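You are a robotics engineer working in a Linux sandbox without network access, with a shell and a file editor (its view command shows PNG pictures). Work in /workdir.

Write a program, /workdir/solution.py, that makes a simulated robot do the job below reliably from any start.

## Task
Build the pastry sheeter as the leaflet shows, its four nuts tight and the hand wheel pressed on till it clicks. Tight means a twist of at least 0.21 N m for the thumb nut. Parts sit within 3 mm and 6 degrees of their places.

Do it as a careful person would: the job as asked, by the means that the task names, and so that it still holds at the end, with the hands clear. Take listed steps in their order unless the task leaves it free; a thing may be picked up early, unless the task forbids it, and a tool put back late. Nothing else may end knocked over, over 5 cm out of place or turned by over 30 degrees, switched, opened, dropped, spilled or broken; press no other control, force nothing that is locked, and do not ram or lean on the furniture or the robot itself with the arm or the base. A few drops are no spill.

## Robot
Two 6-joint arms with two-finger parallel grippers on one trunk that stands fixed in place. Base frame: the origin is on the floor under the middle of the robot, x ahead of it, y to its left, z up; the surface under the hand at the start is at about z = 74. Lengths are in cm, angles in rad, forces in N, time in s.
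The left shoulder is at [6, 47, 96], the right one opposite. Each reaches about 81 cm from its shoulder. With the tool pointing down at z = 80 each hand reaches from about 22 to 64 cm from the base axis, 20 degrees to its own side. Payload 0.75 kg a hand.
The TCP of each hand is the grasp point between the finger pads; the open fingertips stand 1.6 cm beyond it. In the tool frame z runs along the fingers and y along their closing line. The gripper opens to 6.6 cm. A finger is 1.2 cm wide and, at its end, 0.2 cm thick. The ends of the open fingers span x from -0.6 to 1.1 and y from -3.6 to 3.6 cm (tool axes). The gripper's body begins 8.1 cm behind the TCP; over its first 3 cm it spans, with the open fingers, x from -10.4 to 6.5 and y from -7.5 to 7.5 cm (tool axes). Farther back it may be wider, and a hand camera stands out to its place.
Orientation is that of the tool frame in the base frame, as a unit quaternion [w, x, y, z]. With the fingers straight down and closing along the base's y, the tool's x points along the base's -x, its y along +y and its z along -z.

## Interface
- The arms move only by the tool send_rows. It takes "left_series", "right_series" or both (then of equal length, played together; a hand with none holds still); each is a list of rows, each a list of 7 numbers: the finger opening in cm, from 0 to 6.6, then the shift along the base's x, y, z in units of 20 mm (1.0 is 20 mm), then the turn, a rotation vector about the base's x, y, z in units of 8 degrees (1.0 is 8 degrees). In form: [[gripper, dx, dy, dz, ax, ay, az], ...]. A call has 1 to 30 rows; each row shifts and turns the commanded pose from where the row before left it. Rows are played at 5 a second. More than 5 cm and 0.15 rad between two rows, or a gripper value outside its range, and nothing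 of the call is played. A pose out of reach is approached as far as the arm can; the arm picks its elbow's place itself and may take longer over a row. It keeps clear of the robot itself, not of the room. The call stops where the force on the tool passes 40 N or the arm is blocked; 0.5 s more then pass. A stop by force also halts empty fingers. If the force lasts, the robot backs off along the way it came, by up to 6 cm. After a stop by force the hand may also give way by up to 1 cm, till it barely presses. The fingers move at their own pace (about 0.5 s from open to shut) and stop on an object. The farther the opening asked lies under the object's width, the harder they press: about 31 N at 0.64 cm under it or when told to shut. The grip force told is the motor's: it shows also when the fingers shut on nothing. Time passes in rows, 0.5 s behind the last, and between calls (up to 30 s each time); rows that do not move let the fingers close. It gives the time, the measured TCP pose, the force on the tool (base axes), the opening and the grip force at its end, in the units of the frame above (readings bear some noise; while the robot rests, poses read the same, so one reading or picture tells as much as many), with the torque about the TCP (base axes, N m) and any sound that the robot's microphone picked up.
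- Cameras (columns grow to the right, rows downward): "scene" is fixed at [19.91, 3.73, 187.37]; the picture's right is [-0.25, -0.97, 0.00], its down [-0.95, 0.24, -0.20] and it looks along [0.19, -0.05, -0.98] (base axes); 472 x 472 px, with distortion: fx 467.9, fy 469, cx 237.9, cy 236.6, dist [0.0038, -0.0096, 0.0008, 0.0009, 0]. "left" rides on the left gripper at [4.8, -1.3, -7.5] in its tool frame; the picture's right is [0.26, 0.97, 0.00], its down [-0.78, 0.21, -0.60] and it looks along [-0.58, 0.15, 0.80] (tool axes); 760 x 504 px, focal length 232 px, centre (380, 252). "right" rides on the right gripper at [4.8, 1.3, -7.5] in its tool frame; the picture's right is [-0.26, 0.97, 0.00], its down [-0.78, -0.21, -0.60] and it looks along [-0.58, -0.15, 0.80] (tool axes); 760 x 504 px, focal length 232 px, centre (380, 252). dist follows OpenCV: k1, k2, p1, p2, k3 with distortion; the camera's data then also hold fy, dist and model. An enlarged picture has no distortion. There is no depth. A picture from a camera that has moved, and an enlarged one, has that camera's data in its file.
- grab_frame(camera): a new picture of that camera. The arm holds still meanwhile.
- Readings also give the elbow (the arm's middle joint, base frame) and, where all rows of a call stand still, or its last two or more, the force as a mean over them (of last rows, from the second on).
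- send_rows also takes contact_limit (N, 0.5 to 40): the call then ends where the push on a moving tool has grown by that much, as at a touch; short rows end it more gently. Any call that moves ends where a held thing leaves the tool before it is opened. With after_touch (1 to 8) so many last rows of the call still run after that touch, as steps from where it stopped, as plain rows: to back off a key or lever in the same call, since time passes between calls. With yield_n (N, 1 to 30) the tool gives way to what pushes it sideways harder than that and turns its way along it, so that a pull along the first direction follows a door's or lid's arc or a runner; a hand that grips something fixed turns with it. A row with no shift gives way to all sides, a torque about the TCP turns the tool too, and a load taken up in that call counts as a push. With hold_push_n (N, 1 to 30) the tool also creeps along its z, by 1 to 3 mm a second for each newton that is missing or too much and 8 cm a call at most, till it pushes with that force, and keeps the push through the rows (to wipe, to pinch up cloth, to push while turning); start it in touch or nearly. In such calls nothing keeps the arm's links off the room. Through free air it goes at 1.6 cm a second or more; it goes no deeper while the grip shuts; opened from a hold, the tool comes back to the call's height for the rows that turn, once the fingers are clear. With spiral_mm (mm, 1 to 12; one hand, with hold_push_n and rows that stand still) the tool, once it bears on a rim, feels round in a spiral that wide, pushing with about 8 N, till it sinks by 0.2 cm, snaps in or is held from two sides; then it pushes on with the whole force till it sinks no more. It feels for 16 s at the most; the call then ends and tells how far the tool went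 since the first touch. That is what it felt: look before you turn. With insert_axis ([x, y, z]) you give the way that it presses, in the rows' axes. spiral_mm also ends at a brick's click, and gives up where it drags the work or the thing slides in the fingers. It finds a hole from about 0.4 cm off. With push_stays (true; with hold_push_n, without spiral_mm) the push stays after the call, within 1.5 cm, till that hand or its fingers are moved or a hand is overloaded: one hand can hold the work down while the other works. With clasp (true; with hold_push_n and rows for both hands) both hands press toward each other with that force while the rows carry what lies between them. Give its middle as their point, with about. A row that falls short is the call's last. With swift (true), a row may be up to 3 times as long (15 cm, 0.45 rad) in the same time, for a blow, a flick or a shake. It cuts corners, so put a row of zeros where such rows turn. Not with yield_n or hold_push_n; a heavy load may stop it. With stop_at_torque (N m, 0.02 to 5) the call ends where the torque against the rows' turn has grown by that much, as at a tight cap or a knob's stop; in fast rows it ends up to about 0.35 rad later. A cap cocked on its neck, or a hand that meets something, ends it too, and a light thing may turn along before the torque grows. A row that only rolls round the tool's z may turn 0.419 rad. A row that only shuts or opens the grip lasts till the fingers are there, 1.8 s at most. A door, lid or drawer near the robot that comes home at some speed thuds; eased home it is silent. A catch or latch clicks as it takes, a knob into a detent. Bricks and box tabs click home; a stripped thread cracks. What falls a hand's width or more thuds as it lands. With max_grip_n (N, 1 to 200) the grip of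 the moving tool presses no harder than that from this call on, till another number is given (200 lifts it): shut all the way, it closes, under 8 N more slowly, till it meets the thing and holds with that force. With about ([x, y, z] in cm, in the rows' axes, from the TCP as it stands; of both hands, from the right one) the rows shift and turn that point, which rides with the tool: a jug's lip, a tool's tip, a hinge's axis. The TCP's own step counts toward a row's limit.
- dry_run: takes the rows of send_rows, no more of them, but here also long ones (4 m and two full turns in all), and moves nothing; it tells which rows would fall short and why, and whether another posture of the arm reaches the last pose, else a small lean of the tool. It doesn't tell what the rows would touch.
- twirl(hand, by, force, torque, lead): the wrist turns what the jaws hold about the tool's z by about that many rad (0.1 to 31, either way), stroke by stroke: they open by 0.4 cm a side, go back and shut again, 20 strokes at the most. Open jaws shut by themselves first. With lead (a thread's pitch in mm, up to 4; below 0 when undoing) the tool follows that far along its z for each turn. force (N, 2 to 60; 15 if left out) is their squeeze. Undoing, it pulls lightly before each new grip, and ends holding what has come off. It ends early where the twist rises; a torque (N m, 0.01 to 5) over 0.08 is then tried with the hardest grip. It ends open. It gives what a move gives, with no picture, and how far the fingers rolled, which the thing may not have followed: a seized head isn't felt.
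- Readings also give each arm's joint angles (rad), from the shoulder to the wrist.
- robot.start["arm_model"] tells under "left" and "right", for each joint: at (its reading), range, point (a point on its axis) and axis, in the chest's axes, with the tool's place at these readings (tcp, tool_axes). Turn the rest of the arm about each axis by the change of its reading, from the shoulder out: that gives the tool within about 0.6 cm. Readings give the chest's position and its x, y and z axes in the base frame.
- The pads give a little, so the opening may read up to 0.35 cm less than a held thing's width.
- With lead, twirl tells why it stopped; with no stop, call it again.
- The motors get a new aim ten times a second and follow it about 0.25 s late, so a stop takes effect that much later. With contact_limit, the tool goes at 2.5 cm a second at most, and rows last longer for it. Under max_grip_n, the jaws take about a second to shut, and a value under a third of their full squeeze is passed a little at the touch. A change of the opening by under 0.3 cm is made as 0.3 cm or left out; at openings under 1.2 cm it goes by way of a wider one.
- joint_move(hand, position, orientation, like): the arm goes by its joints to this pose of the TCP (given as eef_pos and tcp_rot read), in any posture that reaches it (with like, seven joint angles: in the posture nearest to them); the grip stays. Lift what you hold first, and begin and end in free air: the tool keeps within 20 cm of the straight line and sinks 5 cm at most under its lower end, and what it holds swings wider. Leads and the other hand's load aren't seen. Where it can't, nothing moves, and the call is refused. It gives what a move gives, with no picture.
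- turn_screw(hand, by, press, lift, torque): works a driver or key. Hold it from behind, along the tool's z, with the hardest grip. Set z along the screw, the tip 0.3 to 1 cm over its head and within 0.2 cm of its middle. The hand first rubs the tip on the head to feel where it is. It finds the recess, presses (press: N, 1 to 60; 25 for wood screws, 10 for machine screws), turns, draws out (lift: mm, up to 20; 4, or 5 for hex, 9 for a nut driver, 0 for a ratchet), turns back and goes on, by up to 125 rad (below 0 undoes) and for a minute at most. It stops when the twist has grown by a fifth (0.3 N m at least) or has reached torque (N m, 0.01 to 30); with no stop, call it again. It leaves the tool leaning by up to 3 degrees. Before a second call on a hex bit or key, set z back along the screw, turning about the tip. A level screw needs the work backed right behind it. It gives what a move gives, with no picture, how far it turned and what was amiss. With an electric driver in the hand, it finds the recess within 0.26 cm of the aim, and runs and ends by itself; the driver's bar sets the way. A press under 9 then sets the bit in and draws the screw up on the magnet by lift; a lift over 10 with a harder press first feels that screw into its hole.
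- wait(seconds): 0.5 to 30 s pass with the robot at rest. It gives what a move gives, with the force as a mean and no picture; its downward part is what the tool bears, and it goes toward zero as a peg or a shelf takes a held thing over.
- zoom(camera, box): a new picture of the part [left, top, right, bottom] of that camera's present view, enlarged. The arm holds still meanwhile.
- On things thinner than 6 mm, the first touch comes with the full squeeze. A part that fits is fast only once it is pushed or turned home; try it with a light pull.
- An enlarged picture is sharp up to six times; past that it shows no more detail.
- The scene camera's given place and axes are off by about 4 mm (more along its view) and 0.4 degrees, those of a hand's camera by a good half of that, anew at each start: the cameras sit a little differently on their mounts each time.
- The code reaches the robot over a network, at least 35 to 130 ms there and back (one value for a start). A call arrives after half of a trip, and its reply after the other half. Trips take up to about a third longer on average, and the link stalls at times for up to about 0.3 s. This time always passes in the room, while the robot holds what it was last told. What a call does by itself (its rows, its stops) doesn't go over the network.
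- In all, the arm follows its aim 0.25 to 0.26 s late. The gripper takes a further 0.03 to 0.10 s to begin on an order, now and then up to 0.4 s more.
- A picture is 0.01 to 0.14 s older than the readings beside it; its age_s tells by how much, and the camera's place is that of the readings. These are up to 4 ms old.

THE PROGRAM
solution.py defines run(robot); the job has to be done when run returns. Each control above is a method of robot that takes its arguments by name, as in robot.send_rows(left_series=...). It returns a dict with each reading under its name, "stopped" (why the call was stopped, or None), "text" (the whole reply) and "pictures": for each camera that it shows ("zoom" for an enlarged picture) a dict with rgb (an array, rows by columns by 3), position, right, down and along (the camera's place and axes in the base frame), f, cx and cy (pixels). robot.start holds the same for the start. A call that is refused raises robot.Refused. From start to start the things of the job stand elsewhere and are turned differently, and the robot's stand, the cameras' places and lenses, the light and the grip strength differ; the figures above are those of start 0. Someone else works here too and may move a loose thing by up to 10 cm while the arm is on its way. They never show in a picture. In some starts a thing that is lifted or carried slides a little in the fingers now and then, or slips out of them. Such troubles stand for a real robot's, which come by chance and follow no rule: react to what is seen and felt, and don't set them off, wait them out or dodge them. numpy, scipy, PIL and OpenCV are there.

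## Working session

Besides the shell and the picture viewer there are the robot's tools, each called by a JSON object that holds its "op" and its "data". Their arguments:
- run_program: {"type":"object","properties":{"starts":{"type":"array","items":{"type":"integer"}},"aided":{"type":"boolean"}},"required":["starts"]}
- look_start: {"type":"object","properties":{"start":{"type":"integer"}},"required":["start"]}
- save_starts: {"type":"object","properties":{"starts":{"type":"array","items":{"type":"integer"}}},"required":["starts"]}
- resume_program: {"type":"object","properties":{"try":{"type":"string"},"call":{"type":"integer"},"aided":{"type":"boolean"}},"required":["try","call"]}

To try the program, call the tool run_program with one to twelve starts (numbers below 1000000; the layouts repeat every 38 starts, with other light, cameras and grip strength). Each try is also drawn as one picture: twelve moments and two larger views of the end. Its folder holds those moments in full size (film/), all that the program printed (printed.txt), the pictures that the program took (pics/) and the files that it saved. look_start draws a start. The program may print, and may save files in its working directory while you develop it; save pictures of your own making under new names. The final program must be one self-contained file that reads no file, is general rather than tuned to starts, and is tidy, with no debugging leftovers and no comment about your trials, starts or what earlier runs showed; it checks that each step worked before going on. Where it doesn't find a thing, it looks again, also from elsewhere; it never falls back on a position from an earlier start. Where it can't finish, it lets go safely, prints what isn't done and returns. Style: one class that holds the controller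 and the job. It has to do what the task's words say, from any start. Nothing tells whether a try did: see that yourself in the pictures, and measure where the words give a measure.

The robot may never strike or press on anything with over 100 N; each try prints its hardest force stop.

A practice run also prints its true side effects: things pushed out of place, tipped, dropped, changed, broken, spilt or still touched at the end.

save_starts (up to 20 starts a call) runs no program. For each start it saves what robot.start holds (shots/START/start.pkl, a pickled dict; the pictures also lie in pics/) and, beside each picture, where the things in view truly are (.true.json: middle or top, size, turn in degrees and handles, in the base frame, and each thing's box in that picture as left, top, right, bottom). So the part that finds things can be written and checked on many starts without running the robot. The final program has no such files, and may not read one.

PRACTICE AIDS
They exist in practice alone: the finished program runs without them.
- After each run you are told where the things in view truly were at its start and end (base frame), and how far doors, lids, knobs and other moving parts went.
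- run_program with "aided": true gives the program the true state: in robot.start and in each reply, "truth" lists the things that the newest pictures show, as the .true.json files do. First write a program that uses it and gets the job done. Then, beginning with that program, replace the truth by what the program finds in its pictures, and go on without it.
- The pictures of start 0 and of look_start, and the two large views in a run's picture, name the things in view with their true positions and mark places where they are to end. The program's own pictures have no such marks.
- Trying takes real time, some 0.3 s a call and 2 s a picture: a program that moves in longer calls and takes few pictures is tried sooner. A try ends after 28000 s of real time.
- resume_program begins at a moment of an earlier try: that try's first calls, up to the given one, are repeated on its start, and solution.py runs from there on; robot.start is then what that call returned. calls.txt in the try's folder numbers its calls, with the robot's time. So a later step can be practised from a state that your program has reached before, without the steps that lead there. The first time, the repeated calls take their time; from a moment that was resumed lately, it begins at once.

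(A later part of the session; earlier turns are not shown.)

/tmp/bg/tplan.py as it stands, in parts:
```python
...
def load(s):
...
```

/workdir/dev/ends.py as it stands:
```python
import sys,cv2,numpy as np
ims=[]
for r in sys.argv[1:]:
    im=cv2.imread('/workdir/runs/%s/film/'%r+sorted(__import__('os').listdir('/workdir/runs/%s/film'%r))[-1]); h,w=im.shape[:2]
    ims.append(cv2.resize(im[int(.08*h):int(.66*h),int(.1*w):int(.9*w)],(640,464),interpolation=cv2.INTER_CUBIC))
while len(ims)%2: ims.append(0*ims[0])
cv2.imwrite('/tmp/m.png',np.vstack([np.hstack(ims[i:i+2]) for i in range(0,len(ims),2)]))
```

View /tmp/m.png

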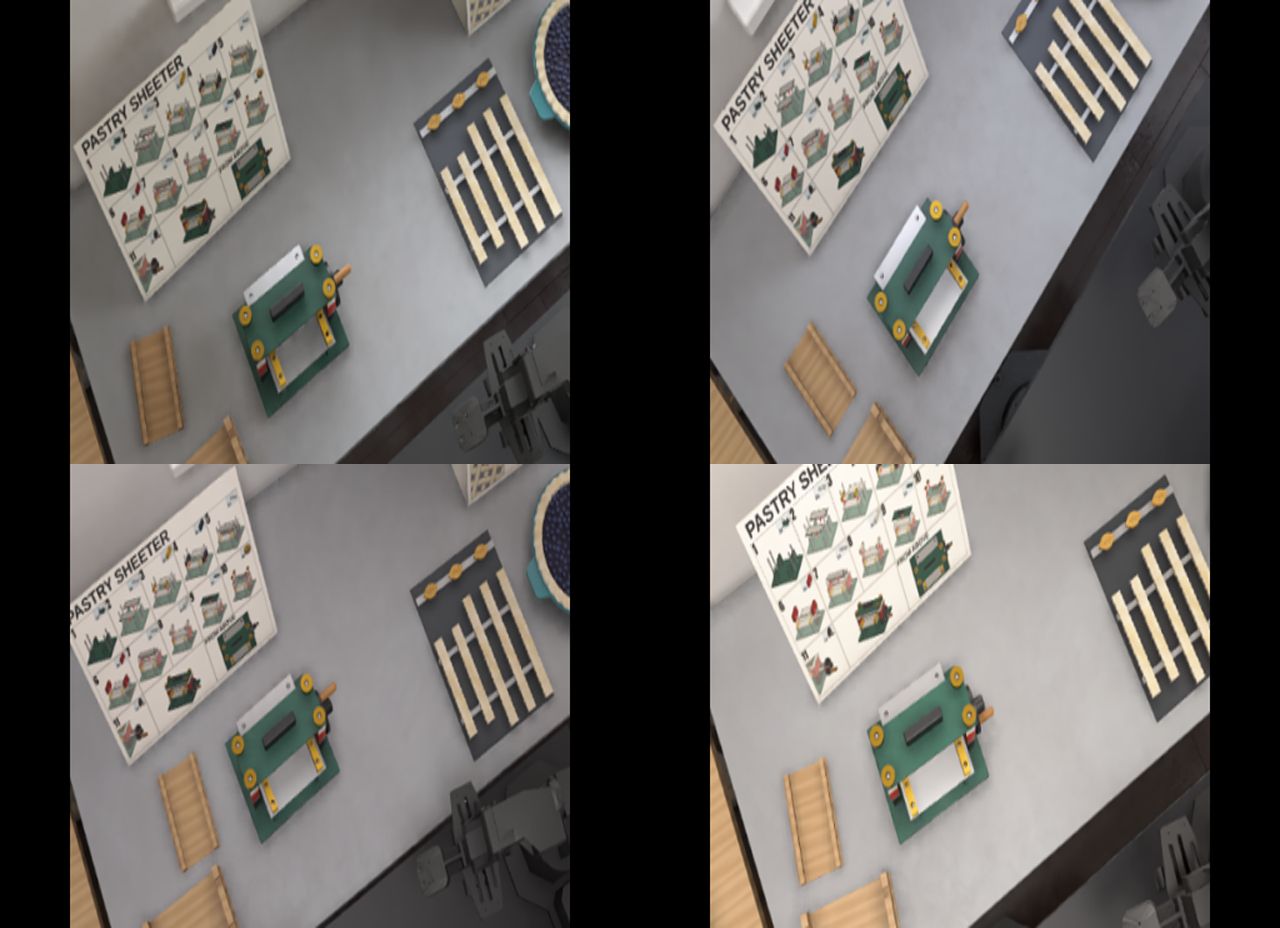

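View /workdir/runs/065_start441119/film.png

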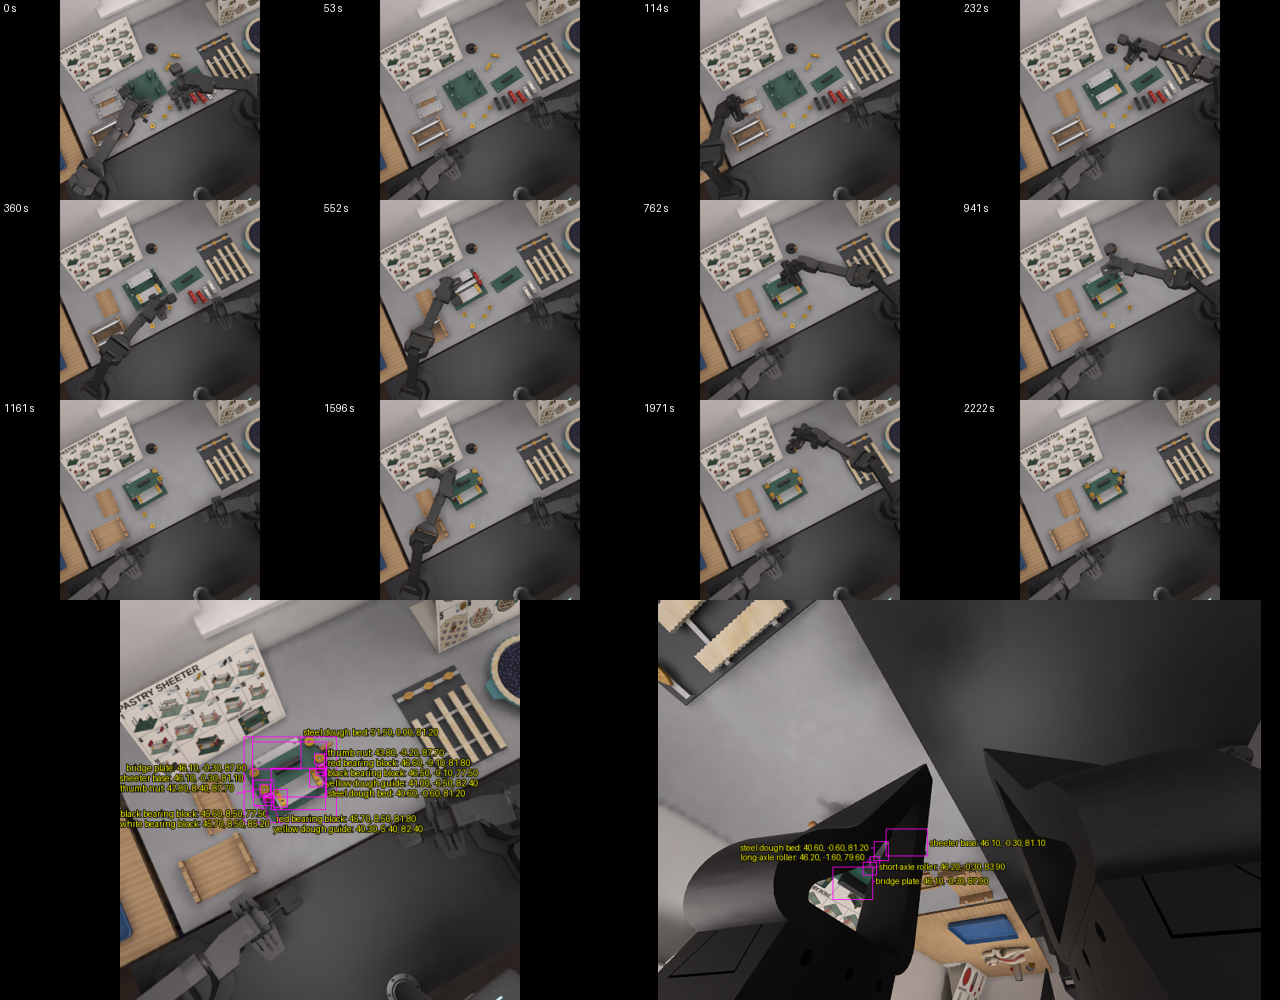

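```bash
cd /workdir && for d in runs/060_*; do echo $d; grep -A2 -E "STOP.*(force|blocked)" $d/log.txt | cut -c1-140; done; python - <<'E'
import cv2,numpy as np,glob,json
D='/workdir/runs/065_start441119/pics/'
ks=sorted(int(f.split('/')[-1].split('_')[0]) for f in glob.glob(D+'*_zoom.json'))
ks=[k for k in ks if json.load(open(D+'%03d_zoom.json'%k))['position'][2]<150][-20:]
ims=[]
for k in ks:
    im=cv2.resize(cv2.imread(D+'%03d_zoom.png'%k),(330,219)); cv2.putText(im,str(k),(5,20),0,0.7,(0,0,255),2); ims.append(im)
cv2.imwrite('/tmp/m.png',np.vstack([np.hstack(ims[i:i+4]) for i in range(0,len(ims),4)]))
E
```

```text
runs/060_start242483
   STOP 1112 send_rows stopped in row 2 (right hand): the force on the tool passed its limit at 40 N (the readings are from
    1112 SEEK [-1.6  0.2  0.3] [-0.2 -1.2 -2.2]
   HEARD 1113 heard: snap
runs/060_start253995
   STOP 493 send_rows stopped in row 2 (right hand): the force on the tool passed its limit at 40 N (the readings are from
    493 SEEK [-0.6 -0.  -0.2] [ 0.1  0.2 -1.5]
    494 slide [ 0.   0.6 15.2] F[-2. -1. 14.] d52.1
--
   STOP 1356 send_rows stopped in row 10 (right hand): the force on the tool passed its limit at 40 N (the readings are fro
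   HEARD 1356 heard: snap
    1356 SEEK thrust 30 [-0.6  6.3  1.2] [-0.1 -0.7 -0. ]
runs/060_start57631
   STOP 456 send_rows stopped in row 2 (left hand): the force on the tool passed its limit at 40 N (the readings are from 
    456 SEEK [  0.1   0.  -18.4] [-0.6  0.1 -0.2]
    457 feel white blo sc 0.79 n 134 mm[-0.  -0.1 -0.3] deg[ 0.2 -0.1  0.1]
--
   STOP 972 send_rows stopped in row 8 (left hand): the force on the tool passed its limit at 40 N (the readings are from 
Trouble: stopped in row 8 (left hand): the force on the tool passed its limit at 40 N (the readings are from after the stop); the commanded 
972 m52 RECOVER [2.57, 2.05]
--
   STOP 1079 send_rows stopped in row 8 (left hand): the force on the tool passed its limit at 40 N (the readings are from 
Trouble: stopped in row 8 (left hand): the force on the tool passed its limit at 40 N (the readings are from after the stop); the commanded 
1079 m57 RECOVER [2.64, 2.05]
runs/060_start732520
   STOP 363 send_rows stopped in row 2 (left hand): the force on the tool passed its limit at 40 N (the readings are from 
    363 SEEK [-0.1 -0.7 -0.4] [ 0.2  0.3 -0.1]
    364 slide [ 0. -1.  9.] F[  8. -11.  11.] d55.1
   STOP 365 send_rows stopped in row 2 (left hand): the force on the tool passed its limit at 40 N (the readings are from 
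    365 SEEK [-0.4 -0.  -0.3] [-0.1 -0.2  0. ]
    366 slide [-0.1 -1.1  9.1] F[-24.  22.  -4.] d55.0
   STOP 367 send_rows stopped in row 2 (left hand): the force on the tool passed its limit at 40 N (the readings are from 
    367 SEEK [ 0.4 -0.2 -0.1] [-0.  -0.2  0.1]
    368 slide [ 0.2 -1.3  9.1] F[-10.   6.   3.] d55.0
--
   STOP 1560 send_rows stopped in row 2 (left hand): the force on the tool passed its limit at 40 N (the readings are from 
    1560 SEEK [ -2.3 -18.3  -0.1] [ 0.4  0.2 -0.2]
    1561 SEEK thrust 20 [ 0.1 -0.   0.1] [ 0.  -0.1 -0.1]
   STOP 1562 send_rows stopped in row 2 (left hand): the force on the tool passed its limit at 40 N (the readings are from 
    1562 SEEK [-0.1  0.   0.3] [ 0.8  0.  -0.2]
    1563 SEEK thrust 30 [ 0.1 -0.4  0.1] [ 0.2  0.  -0.1]
   STOP 1564 send_rows stopped in row 2 (left hand): the force on the tool passed its limit at 40 N (the readings are from 
    1564 SEEK [ 0.   0.  -0.1] [ 0.8  0.1 -0.3]
   HEARD 1565 heard: snap
```

View /tmp/m.png

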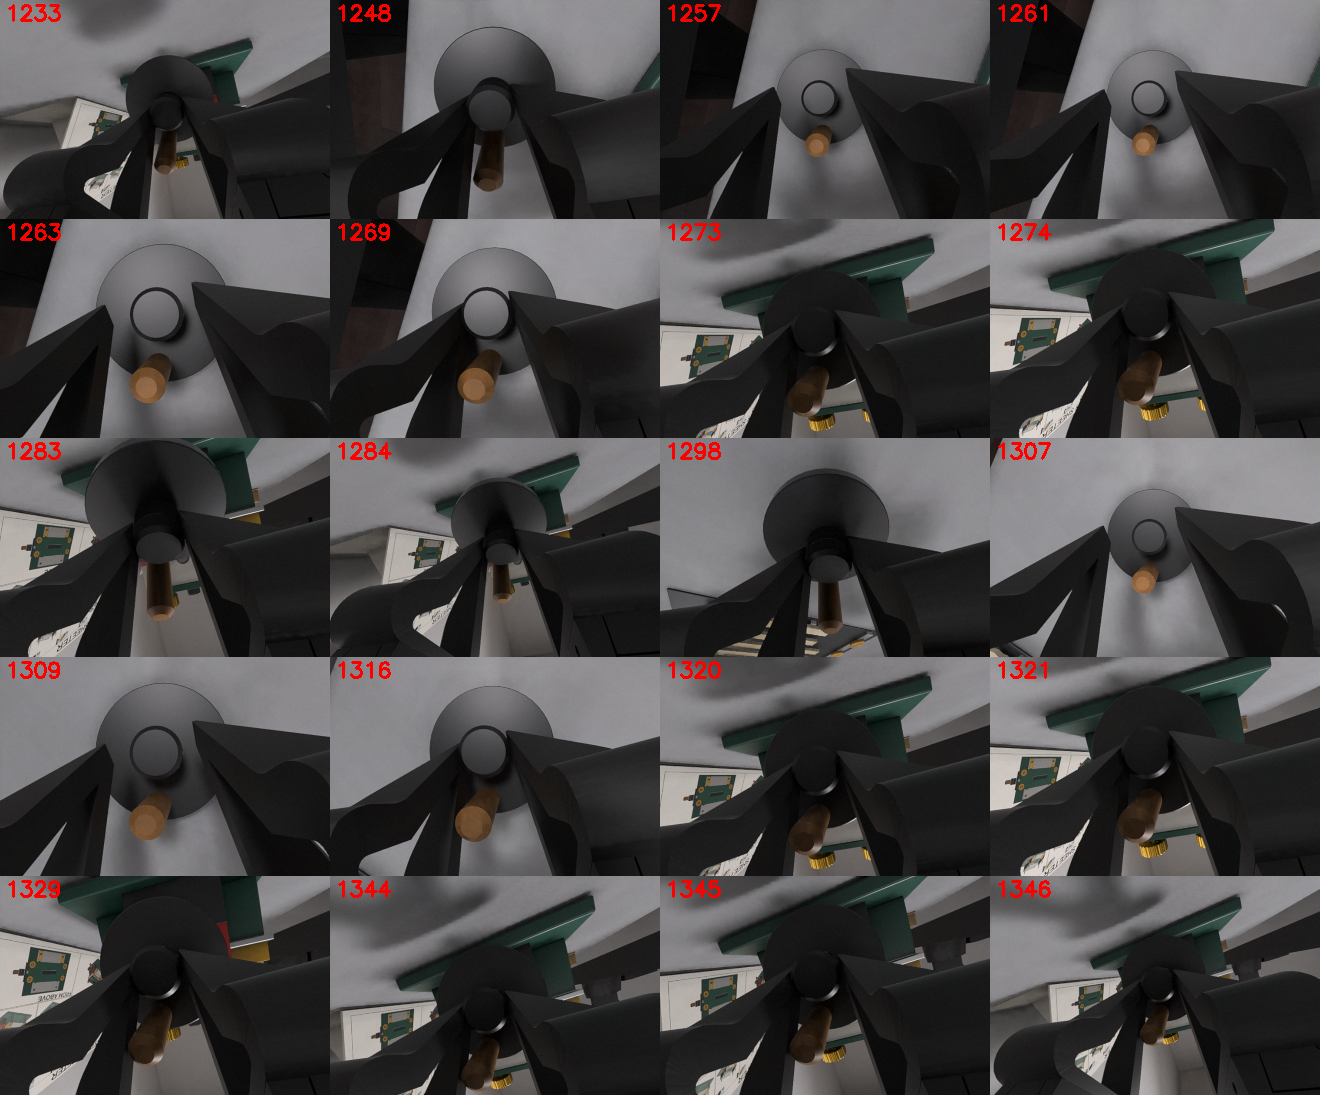

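{"op": "run_program", "data": {"starts": [237387,556828,704402,281744,707652,638117]}}

```text
start 237387: the program ran to its end; ended at 2358 s after 1395 calls; force stops 1, the hardest at 40 N; side effects: none; picture: runs/066_start237387/film.png
truly, at the start (base frame, cm): sheeter base middle [47.0, -12.5, 81.1], turned -90.0 degrees; black bearing block middle [53.7, -27.6, 76.1], turned 102.0 degrees; black bearing block middle [33.2, -32.1, 76.1], turned -94.0 degrees; red bearing block middle [32.8, -27.1, 76.2], turned -75.0 degrees; red bearing block middle [33.5, -37.3, 76.2], turned -98.0 degrees; white bearing block middle [32.7, -43.7, 75.2], turned -80.0 degrees; white bearing block middle [36.9, -52.6, 75.2], turned -97.0 degrees; long-axle roller middle [31.0, 13.6, 77.0], turned -174.0 degrees; short-axle roller middle [38.4, 15.9, 77.0], turned -174.0 degrees; steel dough bed middle [47.3, 14.7, 75.4], turned -87.0 degrees; yellow dough guide middle [48.2, 2.3, 74.9], turned -53.0 degrees; steel dough bed middle [56.3, 15.1, 75.4], turned -87.0 degrees; yellow dough guide middle [62.8, -17.8, 74.9], turned -15.0 degrees; bridge plate middle [47.2, -43.8, 75.5], turned -90.0 degrees; thumb nut middle [62.6, -8.1, 74.7], turned 150.0 degrees; thumb nut middle [27.5, -6.5, 74.7], turned -89.0 degrees
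truly, at the end (base frame, cm): sheeter base middle [47.1, -12.4, 81.1], turned -89.0 degrees; black bearing block middle [47.0, -3.6, 77.5], turned -89.0 degrees; black bearing block middle [47.2, -21.2, 77.5], turned 91.0 degrees; red bearing block middle [47.0, -3.5, 81.8], turned 91.0 degrees; red bearing block middle [47.2, -21.2, 81.8], turned -89.0 degrees; white bearing block middle [47.0, -3.5, 85.2], turned 91.0 degrees; white bearing block middle [47.2, -21.2, 85.2], turned 92.0 degrees; long-axle roller middle [47.1, -13.7, 79.6], turned 1.0 degrees; short-axle roller middle [47.1, -12.3, 83.9], turned 1.0 degrees; steel dough bed middle [41.6, -12.5, 81.2], turned -89.0 degrees; yellow dough guide middle [41.5, -6.4, 82.4], turned -89.0 degrees; steel dough bed middle [52.5, -12.3, 81.2], turned -89.0 degrees; yellow dough guide middle [41.8, -18.4, 82.4], turned -89.0 degrees; bridge plate middle [47.1, -12.4, 87.9], turned 91.0 degrees; thumb nut middle [49.8, -3.5, 87.7], turned 70.0 degrees; thumb nut middle [50.1, -21.1, 87.7], turned 132.0 degrees
The sheeter is built.

start 556828: the program ran to its end; ended at 1987 s after 1190 calls; force stops 0; side effects: none; picture: runs/066_start556828/film.png
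truly, at the start (base frame, cm): sheeter base middle [41.5, 3.1, 81.1], turned -87.0 degrees; black bearing block middle [26.4, -12.0, 76.1], turned -66.0 degrees; black bearing block middle [28.5, -17.5, 76.1], turned -90.0 degrees; red bearing block middle [26.7, -22.4, 76.2], turned -79.0 degrees; red bearing block middle [28.5, -27.5, 76.2], turned -90.0 degrees; white bearing block middle [28.4, -32.6, 75.2], turned -93.0 degrees; white bearing block middle [29.5, -37.1, 75.2], turned -93.0 degrees; long-axle roller middle [27.3, 32.3, 77.0], turned -176.0 degrees; short-axle roller middle [34.8, 34.3, 77.0], turned -176.0 degrees; steel dough bed middle [44.9, 33.5, 75.4], turned -92.0 degrees; yellow dough guide middle [49.2, -15.3, 74.9], turned 15.0 degrees; steel dough bed middle [53.9, 33.3, 75.4], turned -92.0 degrees; yellow dough guide middle [53.2, -12.9, 74.9], turned -177.0 degrees; bridge plate middle [40.7, -21.7, 75.5], turned -92.0 degrees; thumb nut middle [28.0, 11.9, 74.7], turned 152.0 degrees; thumb nut middle [52.7, 18.0, 74.7], turned -82.0 degrees
truly, at the end (base frame, cm): sheeter base middle [41.5, 3.1, 81.1], turned -87.0 degrees; black bearing block middle [42.0, -5.7, 77.5], turned 93.0 degrees; black bearing block middle [41.0, 11.9, 77.5], turned -88.0 degrees; red bearing block middle [42.0, -5.7, 81.8], turned 93.0 degrees; red bearing block middle [41.1, 11.9, 81.8], turned 93.0 degrees; white bearing block middle [41.9, -5.7, 85.2], turned 93.0 degrees; white bearing block middle [41.1, 11.9, 85.2], turned -87.0 degrees; long-axle roller middle [41.6, 1.7, 79.6], turned -177.0 degrees; short-axle roller middle [41.5, 3.0, 83.9], turned -177.0 degrees; steel dough bed middle [47.0, 3.5, 81.2], turned 93.0 degrees; yellow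 dough guide middle [36.2, -3.1, 82.4], turned -88.0 degrees; steel dough bed middle [36.0, 2.9, 81.2], turned 92.0 degrees; yellow dough guide middle [35.7, 8.8, 82.4], turned -88.0 degrees; bridge plate middle [41.4, 3.1, 87.9], turned -87.0 degrees; thumb nut middle [39.1, -5.8, 87.7], turned 173.0 degrees; thumb nut middle [43.9, 12.1, 87.7], turned -20.0 degrees
Trouble: the long-axle roller does not get to its place
The sheeter is built.

start 704402: the program ran to its end; ended at 577 s after 327 calls; force stops 0; side effects: none; picture: runs/066_start704402/film.png
truly, at the start (base frame, cm): sheeter base middle [48.3, -12.8, 81.1], turned -92.0 degrees; black bearing block middle [32.0, -24.9, 76.1], turned -102.0 degrees; black bearing block middle [33.1, -31.9, 76.1], turned -94.0 degrees; red bearing block middle [33.5, -37.5, 76.2], turned -90.0 degrees; red bearing block middle [32.5, -44.6, 76.2], turned -40.0 degrees; white bearing block middle [56.7, -30.8, 75.2], turned -6.0 degrees; white bearing block middle [38.6, -51.3, 75.2], turned -89.0 degrees; long-axle roller middle [30.4, 17.5, 77.0], turned -173.0 degrees; short-axle roller middle [37.8, 19.9, 77.0], turned -173.0 degrees; steel dough bed middle [55.1, 15.7, 75.4], turned -74.0 degrees; yellow dough guide middle [53.3, -52.7, 74.9], turned 111.0 degrees; steel dough bed middle [63.8, 18.2, 75.4], turned -74.0 degrees; yellow dough guide middle [61.9, -19.6, 74.9], turned 137.0 degrees; bridge plate middle [44.2, -36.0, 75.5], turned -94.0 degrees; thumb nut middle [43.8, 3.4, 74.7], turned -74.0 degrees; thumb nut middle [33.0, -11.9, 74.7], turned -100.0 degrees
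truly, at the end (base frame, cm): sheeter base middle [48.3, -12.8, 81.1], turned -92.0 degrees; black bearing block middle [32.0, -24.9, 76.1], turned -102.0 degrees; black bearing block middle [33.1, -31.9, 76.1], turned -94.0 degrees; red bearing block middle [33.5, -37.5, 76.2], turned -90.0 degrees; red bearing block middle [32.5, -44.6, 76.2], turned -40.0 degrees; white bearing block middle [56.7, -30.8, 75.2], turned -6.0 degrees; white bearing block middle [38.6, -51.3, 75.2], turned -89.0 degrees; long-axle roller middle [30.4, 17.5, 77.0], turned -173.0 degrees; short-axle roller middle [37.8, 19.9, 77.0], turned -173.0 degrees; steel dough bed middle [53.8, -12.9, 81.2], turned -92.0 degrees; yellow dough guide middle [53.3, -52.7, 74.9], turned 111.0 degrees; steel dough bed middle [63.7, 18.2, 75.4], turned -74.0 degrees; yellow dough guide middle [61.9, -19.6, 74.9], turned 137.0 degrees; bridge plate middle [44.2, -36.0, 75.5], turned -94.0 degrees; thumb nut middle [43.8, 3.4, 74.7], turned -74.0 degrees; thumb nut middle [33.0, -11.9, 74.7], turned -100.0 degrees
Trouble: stopped in row 4 (left hand): the held thing left the tool; the commanded pose is now the measured one
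Trouble: the dough bed is out of reach
Trouble: the dough bed is out of reach
Trouble: the dough bed is out of reach
Trouble: the dough bed is not where it was
Giving up: a dough bed is nowhere to be seen.  Not done: dough bed, dough guide, dough guide, black block, black block, long-axle roller, red block, red block, short-axle roller, white block, white block, bridge plate, thumb nut, thumb nut, thumb nut, thumb nut, hand wheel

start 281744: the program ran to its end; ended at 1971 s after 1162 calls; force stops 0; side effects: none; picture: runs/066_start281744/film.png
truly, at the start (base frame, cm): sheeter base middle [41.9, -16.4, 81.1], turned -87.0 degrees; black bearing block middle [33.7, -33.5, 76.1], turned -96.0 degrees; black bearing block middle [30.1, -38.4, 76.1], turned -77.0 degrees; red bearing block middle [26.4, -43.2, 76.2], turned -85.0 degrees; red bearing block middle [52.4, -41.4, 76.2], turned 127.0 degrees; white bearing block middle [30.9, -51.2, 75.2], turned -81.0 degrees; white bearing block middle [28.5, -56.6, 75.2], turned -74.0 degrees; long-axle roller middle [26.7, 11.8, 77.0], turned -178.0 degrees; short-axle roller middle [34.2, 13.6, 77.0], turned -178.0 degrees; steel dough bed middle [43.6, 11.5, 75.4], turned -99.0 degrees; yellow dough guide middle [51.0, -32.7, 74.9], turned -119.0 degrees; steel dough bed middle [52.5, 10.2, 75.4], turned -99.0 degrees; yellow dough guide middle [56.6, -27.7, 74.9], turned -165.0 degrees; bridge plate middle [41.8, -47.9, 75.5], turned -90.0 degrees; thumb nut middle [25.7, -12.0, 74.7], turned -107.0 degrees; thumb nut middle [55.9, -7.4, 74.7], turned -14.0 degrees
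truly, at the end (base frame, cm): sheeter base middle [42.0, -16.3, 81.1], turned -86.0 degrees; black bearing block middle [41.5, -7.5, 77.5], turned -86.0 degrees; black bearing block middle [42.5, -25.0, 77.5], turned -86.0 degrees; red bearing block middle [41.5, -7.5, 81.8], turned 94.0 degrees; red bearing block middle [42.6, -25.0, 81.8], turned 94.0 degrees; white bearing block middle [42.6, -25.0, 85.2], turned 94.0 degrees; white bearing block middle [41.4, -7.4, 85.2], turned 94.0 degrees; long-axle roller middle [42.1, -17.6, 79.6], turned -176.0 degrees; short-axle roller middle [42.0, -16.2, 83.9], turned 4.0 degrees; steel dough bed middle [47.5, -15.9, 81.2], turned -86.0 degrees; yellow dough guide middle [37.0, -22.7, 82.4], turned 94.0 degrees; steel dough bed middle [36.6, -16.6, 81.2], turned -86.0 degrees; yellow dough guide middle [36.1, -10.7, 82.4], turned -86.0 degrees; bridge plate middle [42.0, -16.3, 87.9], turned 94.0 degrees; thumb nut middle [39.8, -25.2, 87.7], turned 5.0 degrees; thumb nut middle [45.4, -24.9, 87.7], turned 49.0 degrees
Trouble: stopped in row 4 (right hand): the held thing left the tool; the commanded pose is now the measured one
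Trouble: stopped in row 4 (right hand): the held thing left the tool; the commanded pose is now the measured one
The sheeter is built.

start 707652: the program ran to its end; ended at 2333 s after 1468 calls; force stops 6, the hardest at 40 N; side effects: none; picture: runs/066_start707652/film.png
truly, at the start (base frame, cm): sheeter base middle [47.0, 7.5, 81.1], turned -90.0 degrees; black bearing block middle [31.7, -7.9, 76.1], turned -76.0 degrees; black bearing block middle [31.4, -13.2, 76.1], turned -98.0 degrees; red bearing block middle [33.2, -17.6, 76.2], turned -96.0 degrees; red bearing block middle [30.6, -24.7, 76.2], turned -91.0 degrees; white bearing block middle [56.5, -14.0, 75.2], turned -60.0 degrees; white bearing block middle [32.3, -30.2, 75.2], turned 79.0 degrees; long-axle roller middle [31.3, 36.5, 77.0], turned 173.0 degrees; short-axle roller middle [39.0, 37.1, 77.0], turned 173.0 degrees; steel dough bed middle [52.0, 30.5, 75.4], turned -97.0 degrees; yellow dough guide middle [62.9, 5.8, 74.9], turned 143.0 degrees; steel dough bed middle [60.9, 29.4, 75.4], turned -97.0 degrees; yellow dough guide middle [67.2, -33.1, 74.9], turned 78.0 degrees; bridge plate middle [44.6, -19.6, 75.5], turned -86.0 degrees; thumb nut middle [28.9, 4.0, 74.7], turned -147.0 degrees; thumb nut middle [33.5, -1.1, 74.7], turned 1.0 degrees
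truly, at the end (base frame, cm): sheeter base middle [47.0, 7.5, 81.1], turned -90.0 degrees; black bearing block middle [46.9, -1.3, 77.5], turned 90.0 degrees; black bearing block middle [47.0, 16.4, 77.5], turned -90.0 degrees; red bearing block middle [47.0, 16.2, 81.8], turned 90.0 degrees; red bearing block middle [47.0, -1.2, 81.8], turned 90.0 degrees; white bearing block middle [46.9, -1.2, 85.2], turned -90.0 degrees; white bearing block middle [47.0, 16.3, 85.2], turned -90.0 degrees; long-axle roller middle [47.0, 6.1, 79.6], turned 180.0 degrees; short-axle roller middle [47.0, 7.4, 83.9], turned 0.0 degrees; steel dough bed middle [52.5, 7.5, 81.2], turned -90.0 degrees; yellow dough guide middle [41.4, 1.5, 82.4], turned -90.0 degrees; steel dough bed middle [41.4, 7.5, 81.2], turned -90.0 degrees; yellow dough guide middle [41.5, 13.5, 82.4], turned -90.0 degrees; bridge plate middle [47.0, 7.4, 87.9], turned 89.0 degrees; thumb nut middle [44.2, -1.3, 87.7], turned 95.0 degrees; thumb nut middle [49.8, -1.3, 87.7], turned -83.0 degrees
Trouble: stopped in row 3 (right hand): the force on the tool passed its limit at 40 N (the readings are from after the stop); the commanded pose is now the measured one
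Trouble: stopped in row 3 (right hand): the force on the tool passed its limit at 40 N (the readings are from after the stop); the commanded pose is now the measured one
Trouble: the thumb nut is not where it was
Trouble: the hand wheel does not click
The sheeter is built.

start 638117: the program ran to its end; ended at 1976 s after 1216 calls; force stops 4, the hardest at 40 N; side effects: none; picture: runs/066_start638117/film.png
truly, at the start (base frame, cm): sheeter base middle [40.1, -5.3, 81.1], turned -85.0 degrees; black bearing block middle [30.8, -23.5, 76.1], turned -97.0 degrees; black bearing block middle [30.4, -29.1, 76.1], turned -95.0 degrees; red bearing block middle [25.3, -33.2, 76.2], turned -93.0 degrees; red bearing block middle [30.4, -37.1, 76.2], turned -88.0 degrees; white bearing block middle [31.4, -41.6, 75.2], turned -84.0 degrees; white bearing block middle [31.4, -46.4, 75.2], turned -86.0 degrees; long-axle roller middle [27.2, 22.0, 77.0], turned -174.0 degrees; short-axle roller middle [34.6, 24.3, 77.0], turned -174.0 degrees; steel dough bed middle [44.7, 21.1, 75.4], turned -102.0 degrees; yellow dough guide middle [55.5, -1.1, 74.9], turned -150.0 degrees; steel dough bed middle [53.5, 19.3, 75.4], turned -102.0 degrees; yellow dough guide middle [56.8, -13.5, 74.9], turned -104.0 degrees; bridge plate middle [43.0, -35.8, 75.5], turned -91.0 degrees; thumb nut middle [24.8, 0.9, 74.7], turned -121.0 degrees; thumb nut middle [26.3, -4.4, 74.7], turned -84.0 degrees
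truly, at the end (base frame, cm): sheeter base middle [40.1, -5.3, 81.1], turned -85.0 degrees; black bearing block middle [39.3, 3.5, 77.5], turned 95.0 degrees; black bearing block middle [40.9, -14.1, 77.5], turned 95.0 degrees; red bearing block middle [39.4, 3.5, 81.8], turned 95.0 degrees; red bearing block middle [40.9, -14.1, 81.8], turned -85.0 degrees; white bearing block middle [40.9, -14.0, 85.2], turned 95.0 degrees; white bearing block middle [39.4, 3.5, 85.2], turned 95.0 degrees; long-axle roller middle [40.2, -6.6, 79.6], turned -175.0 degrees; short-axle roller middle [40.2, -5.2, 83.9], turned 5.0 degrees; steel dough bed middle [45.5, -4.7, 81.2], turned -85.0 degrees; yellow dough guide middle [35.2, -11.6, 82.4], turned 95.0 degrees; steel dough bed middle [34.7, -5.8, 81.2], turned -85.0 degrees; yellow dough guide middle [34.1, 0.3, 82.4], turned -85.0 degrees; bridge plate middle [40.1, -5.3, 87.9], turned 95.0 degrees; thumb nut middle [42.2, 3.7, 87.7], turned -47.0 degrees; thumb nut middle [38.1, -14.3, 87.7], turned 15.0 degrees
Trouble: the red block does not go on
Trouble: stopped in row 7 (right hand): the held thing left the tool; the commanded pose is now the measured one
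The sheeter is built.
```

```bash
cd /workdir; md5sum solution.py dev/final_v2.py; python dev/ends.py 066_start237387 066_start556828 066_start281744 066_start707652 066_start638117 066_start704402
```

```text
a5f792dc488f9eb5da0fd6a89f513558  solution.py
a5f792dc488f9eb5da0fd6a89f513558  dev/final_v2.py
```

View /tmp/m.png

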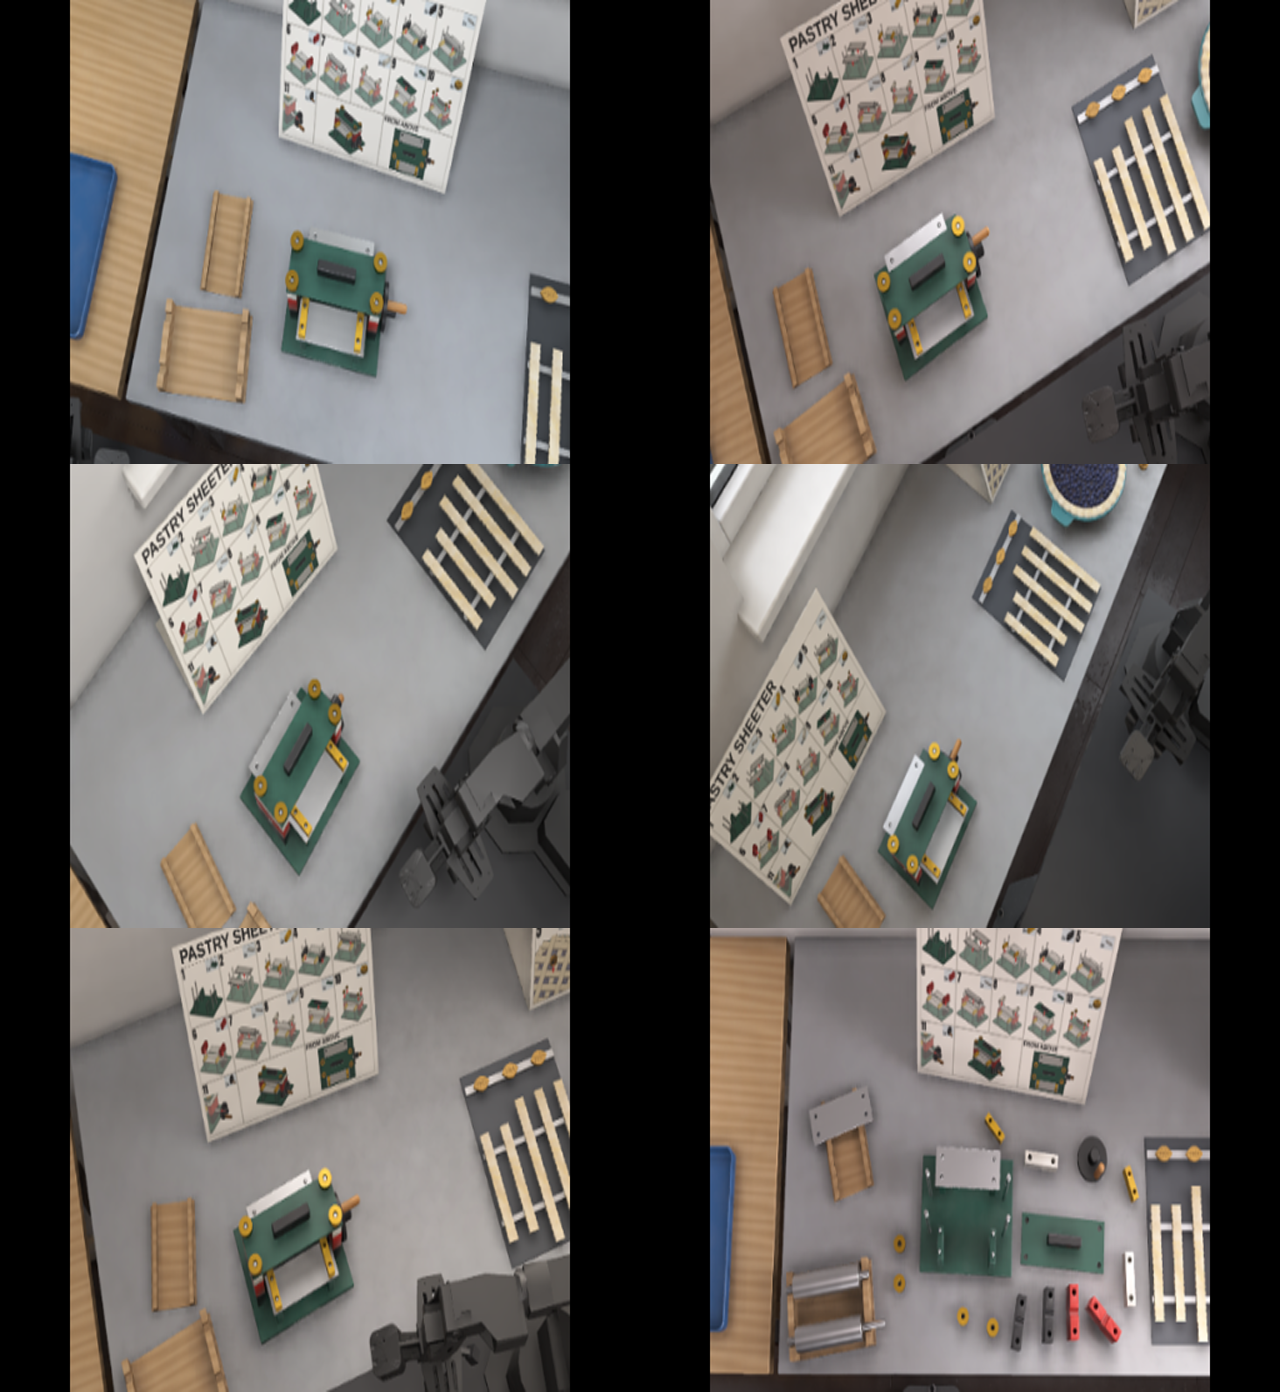

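```bash
cd /workdir && cat src/g_choosing.py; sed -n 1,135p src/d_planning.py
```

```text
    # ------------------------------------------------------------ choosing

    def free_spots(self, part, stance):
        """Poses in which a kind of part would have room on the bare table."""
        free = self.bare.copy()
        for shape, pose in self.standing():
            free[footprint(shape, pose)] = False
        room = CELL * cv2.distanceTransform(np.pad(free, 1).astype(np.uint8), cv2.DIST_L2, 5)[1:-1, 1:-1]
        spots = np.array([shift(x, y, TABLE) for x, y in GROUND[::8, ::8][room[::8, ::8] > 1.5]]).reshape(-1, 4, 4)
        stances = stance @ part.alike[::len(part.alike) // 4 or 1] if abs(stance[2, 2]) < 0.5 else [stance]
        groups = (spots @ turn(2, heading) @ rest for rest, heading in product(stances, range(0, 360, 30)))
        return np.concatenate([poses[room[cell_of(carry(poses, filled(part.shape)))].min(1) > 0.7] for poses in groups])

    def resting_site(self, part, stances=()):
        """Some free places on the table for a part; the more central and the nearer to upright, the better.

        A wheel's crank had best point away from the arm that may have to hold it out for the other.
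        """
        hand, poses, costs = self.holder(part), [], []
        for stance in stances or table_stances(part.kind):
            spots, same = self.free_spots(part.kind, stance), stance @ part.kind.alike
            awkward = np.maximum(24 - length(spots[:, :2, 3] - self.base[:2, 3], axis=1), 0)
            awkward += strain(hand, spots @ hand.grasp.pose) if hand else 0
            for y in (-28, 0, 28):
                near = spots[np.argsort(length(spots[:, :2, 3] - (35, y), axis=1) + 2 * awkward)[:40]]
                poses += list(near)
                costs += list(np.abs(near[:, 1, 3]) / 10 + 15 * (1 - stance[2, 2]) - 10 * np.abs(same[:, 2, 0]).max())
        if not poses:
            raise RuntimeError(f"there is no room for the {part.kind.name}")
        poses, costs = np.array(poses), np.array(costs)
        if part.kind is WHEEL:
            away = poses[:, :3, 3] - SHOULDER[self.hands_near((self.base @ SEATS[-1].pose)[:3, 3])[1].side]
            costs += 4 * (1 - (poses[:, :3, 0] * away).sum(1) / length(away, axis=1))
        return site(part.kind, poses, self.world(), LEAVING, fall=1.5, costs=costs)

    def picks(self, part, world, count, goal=None):
        """For each hand, the best few ways to take a part, or to go on holding it; with a goal, to leave it there."""
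        holder = self.holder(part)
        holds = [holder.grasp] if holder else part.kind.grasps + (part.kind.rescues if part.stray else [])
        places = [] if holder else [site(part.kind, surfaced(part) @ part.kind.alike, world, TAKING)]
        on_pins = any(self.is_on(seat, part.pose, 0.8, seat.entry) for seat in self.open_seats(part.kind))
        if on_pins and not holder or goal and goal.final:
            holds = [grasp for grasp in holds if grasp.final]
        places += [goal] if goal else []
        return [way for hand in ([holder] if holder else self.hands)
                for way in islice(ways(hand, holds, places, part), count)]

    def plan(self, parts, seat, ahead=False):
        """The best way to bring one of the parts to its seat: a pick, and a meeting if one grasp will not do.

        With ahead, the seat's turn has not come, and the part is only to be laid ready for it.
        """
        goal = seat_site(seat, self.base, machine_before(seat, self.base) if ahead else self.world(without=parts))
        world = self.world()
        later = join(world, goal.world) if ahead else world
        best = least(way for part in parts * (not ahead) for way in self.picks(part, world, 1, goal))
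        limit = best.cost - 1 - 2 * RELAY * best.part.relays if best else HOPELESS
        if limit < RELAY:
            return best

        def relayed(pick, take):
            both = seat.kind, pick.hand, pick.grasp, take.hand, take.grasp, later
            meeting = meeting_on_table(*both, spots) if take.grasp.sink or not seat.kind.stand else None
            if not (meeting or ahead or take.grasp.sink or take.hand is pick.hand):
                meeting = meeting_in_air(*both)
            cost = pick.cost + RELAY + take.cost + (meeting.cost / 2 if meeting else HOPELESS)
            return changed(pick, meeting=meeting, cost=cost)

        holds = [grasp for grasp in seat.kind.grasps if grasp.final]
        count = None if seat.kind.stand else 40 if parts[0].stray else 20
        takes = [take for hand in self.hands for take in islice(ways(hand, holds, [goal]), count)]
        if not (takes or best or ahead):
            raise RuntimeError(f"no arm reaches the place of the {seat.kind.name}")
        if seat.kind is WHEEL and not best:
            count = 220
        stances = table_stances(seat.kind)[:None if parts[0].stray else 1]
        spots = np.concatenate([self.free_spots(seat.kind, stance) for stance in stances])
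        pairs = [(pick, take) for part in parts for pick in self.picks(part, world, count)
                 for take in takes if pick.cost + RELAY + take.cost < limit]
        other = cheapest(pairs, [pick.cost + RELAY + take.cost for pick, take in pairs], relayed, 6)
        return other if other and other.cost < limit + 1 else best

    def pick_cost(self, part, world):
        return min((way.cost for way in self.picks(part, world, 1)), default=HOPELESS)

    def plan_nudge(self, part):
        """The best push that takes a part to a place where it can be gripped."""
        world, body = self.world(without=[part]), moved(part.kind.shape, part.pose)

        def pushes(way, distance):
            path = lifted(surfaced(part), np.arange(1, distance + 0.5), way)
            if (clearance(part.kind.shape, lifted(path, 0.4), world).min() > 0.1
                    and not self.scenery[cell_of(carry(path[-1], part.kind.shape.dots))].any()):
                push = least(best_push(hand, body, way, distance, world) for hand in self.hands)
                if push:
                    push.cost += self.pick_cost(changed(part, pose=path[-1]), world)
                    return push if push.cost < HOPELESS else None

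        options = (least(pushes(way, distance) for way in turn(2, np.arange(0, 360, 30))[:, :3, 0])
                   for distance in (4, 8, 12))
        return next(filter(None, options), None)


# ---------------------------------------------------------------- choosing grasps

HOPELESS, RELAY = 65.0, 5.0
PATIENCE = 1200.0  # seconds of moving and thinking for one step
TAKING, LEAVING, NUT_OPENING = (1.2,), (0.0, 0.6), 4.2
TIGHT, LEAST_TIGHT = 0.30, 0.23  # N m over the twist that the wrist shows when a nut runs free
BULK = np.array([(x, side * y, z) for side in (1, -1) for x, y, z in (
    (-2.8, 7.6, -7.4), (2.5, 7.6, -7.4), (6.4, 2.4, -6.9), (-10.5, 2.3, -9.4), (-11.4, 2.3, -12.3), (0, 3.5, -23.0))])


def strain(hand, tools, load=0.0, lifts=True):
    """What it costs an arm to hold its tool at the poses: stretch, load, joint limits, lean, and what is round it."""
    if tools.size > 200_000 and len(tools) > 1:
        return np.concatenate([strain(hand, half, load, lifts) for half in np.array_split(tools, 2)])
    joints, stretch = joints_for(hand.side, tools)
    joints = joints - hand.offsets
    room = np.minimum(joints - JOINT_LIMITS[0], JOINT_LIMITS[1] - joints).min(-1)
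    bulk = carry(tools, BULK)
    x, _, z = np.moveaxis(bulk, -1, 0)
    beyond = (x - 0.25 * (z - TABLE)).max(-1) - np.maximum(hand.far_edge, tools[..., 0, 3] + 3)
    lean, moment = np.degrees(np.arccos(np.clip(-tools[..., 2, 2], -1, 1))), moments(joints, load)[0]
    return (np.interp(stretch, (52, 56, 58.3, FULL_STRETCH, 59.4), (0, 0.5, 3, 10, 100))
            + np.interp(room, (-0.02, 0, 0.2), (100, 3, 0)) + np.interp(beyond, (0, 3, 5), (0, 10, 100))
            + np.interp(moment - SAFE_MOMENT, (-1, 5), (0, 6))
            + lifts * np.interp(moment - hand.strength, (-1, 0), (0, 40))
            + np.interp((z - hand.floor[cell_of(bulk)]).min(-1), (0.5, 1, 2.5, 6), (100, 8, 2, 0)) + (lean / 35) ** 2
            + np.interp(off_the_robot(bulk).min(-1), (-0.1, 0, 1.5), (100, 2, 0)))


def vantages(hand, target):
    """Tool poses above everything from which a hand's camera sees a point, and the camera's distances from it."""
    towards = np.degrees(np.arctan2(*(target - SHOULDER[hand.side])[1::-1]))
    spots = np.array([shift(*target[:2], z) @ turn(2, towards + side) @ shift(-back, 0, 0) @ turn(2, -side)
                      for z, side, back in product((94, 99), (-50, 0, 50), (0, 7, 14, 21))])
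    leans = turn(0, [-25, 0, 25])[:, None, None] @ turn(1, [0, -15, -30])[:, None] @ turn(2, np.arange(0, 360, 30))
    tools = (spots[:, None] @ leans.reshape(-1, 4, 4) @ FINGERS_DOWN).reshape(-1, 4, 4)
    ray = carry(inverse(tools @ hand.mount), target[None])[:, 0]
    x, y, z = carry(tools, BULK).T
    off_the_other_hand = (x > 26) | (y * np.sign(SHOULDER[hand.side][1]) > -5)
    good = ((strain(hand, tools) < 3) & (joints_for(hand.side, tools)[1] < 57) & (np.abs(ray[:, 0]) < 0.6 * ray[:, 2])
            & (np.abs(ray[:, 1] + 0.2 * ray[:, 2]) < 0.3 * ray[:, 2]) & ((z > 94) & off_the_other_hand).all(0))
    return tools[good], length(ray[good], axis=1)


def crowding(gaps):
    return np.interp(gaps, (0.03, 0.15, 0.5, 1.0), (100, 3, 0.5, 0))


def spread_for(grasp, slack):
    return round(min(grasp.width + slack, WIDEST), 1)


def site(part, poses, world, slacks, entry=3.0, fall=0.0, way=UP, tilts=0.0, costs=0.0, final=False):
    """Where a part is taken or left: its poses there, their tilts and costs, and the fingers' slacks."""
    return Record(poses=poses, world=world, slacks=slacks, entry=entry, fall=fall, way=way, known={}, final=final,
                  tilts=tilts + np.zeros(len(poses)), costs=costs + tilts / 2, load=part.mass)


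def surfaced(part):
    """A part's pose, raised if it was measured as reaching into the table."""
    return lifted(part.pose, max(TABLE - carry(part.pose, part.kind.shape.corners)[:, 2].min(), 0))


def table_stances(part):
    """The stances in which a kind of part may be left on the bare table."""
    return part.stances[bool(part.stand):][:1 if part is WHEEL else None]


def seat_site(seat, base, world):
    return site(seat.kind, base @ seat.poses, world, LEAVING, seat.entry, seat.fall, base[:3, :3] @ seat.way,
                seat.tilts, final=True)


def machine_before(seat, base):
    """The machine as it will stand when a seat is to be filled."""
    earlier = SEATS[:[other is seat for other in SEATS].index(True)]
    return join(moved(BASE.shape, base), *(moved(other.kind.shape, base @ other.pose) for other in earlier))


def site_strain(hand, grasp_poses, place):
    tools = place.poses @ grasp_poses[..., None, :, :]
    there, before = (strain(hand, lifted(tools, height, place.way), place.load, place.slacks is TAKING)
                     for height in (0, place.entry + 1))
    return np.maximum(there, before) + place.costs


def approach(hand, grasp, place):
    """The best way for a hand with a grasp to work at a site.

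    It gives the part's pose, how early to let go, and how far aside the hand keeps until it is nearly there.
    """
    key = hand.side, grasp.pose.tobytes()

    def room(tools):
        return np.min([clearance(gripper(spread_for(grasp, slack)), tools, place.world, 1.3)
                       for slack in place.slacks], 0)

    if key not in place.known:
        best, costs = Record(cost=HOPELESS, pose=None, fall=0.0), site_strain(hand, grasp.pose, place)
        for k in np.argsort(costs)[:8 + len(costs) // 12]:
            if costs[k] >= best.cost:
                break
            low, high = np.maximum((0, place.fall), 0.045 * place.tilts[k])
            tool, falls = place.poses[k] @ grasp.pose, np.linspace(low, high, int((high - low) / 0.3) + 1)[::-1]
            gaps = np.minimum.accumulate(room(lifted(tool, falls, place.way)))
            for aside in (0.0, 0.5, -0.5)[:3 if place.final else 1]:
                if costs[k] + crowding(gaps[0]) + 4 * abs(aside) < best.cost:
                    above = room(lifted(tool @ shift(0, aside, 0), [high + 1.5, high + 3.5], place.way)) - (0.15, 0.3)
                    totals = costs[k] + crowding(np.minimum(gaps, above.min())) + 1.5 * falls + 4 * abs(aside)
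                    way = Record(cost=totals.min(), pose=place.poses[k], fall=falls[totals.argmin()], aside=aside)
                    best = least([best, way])
        place.known[key] = best
    return place.known[key]


def least(outcomes):
    return min(filter(None, outcomes), key=lambda outcome: outcome.cost, default=None)


def ranked(options, rough, exact):
    """The outcomes of the options from the cheapest up.  An exact cost is never under the rough one."""
    waiting = []
    for k in [*np.argsort(rough)[:np.sum(np.less(rough, HOPELESS))], None]:
        while waiting and waiting[0][0] < (HOPELESS if k is None else rough[k]):
            yield heapq.heappop(waiting)[2]
        if k is not None:
            outcome = exact(*options[k])
            heapq.heappush(waiting, (outcome.cost, k, outcome))


def cheapest(options, rough, exact, patience=np.inf):
    """The best outcome that turns up before so many workable options have been tried; None if all are hopeless."""
    best, lowest = None, HOPELESS
```

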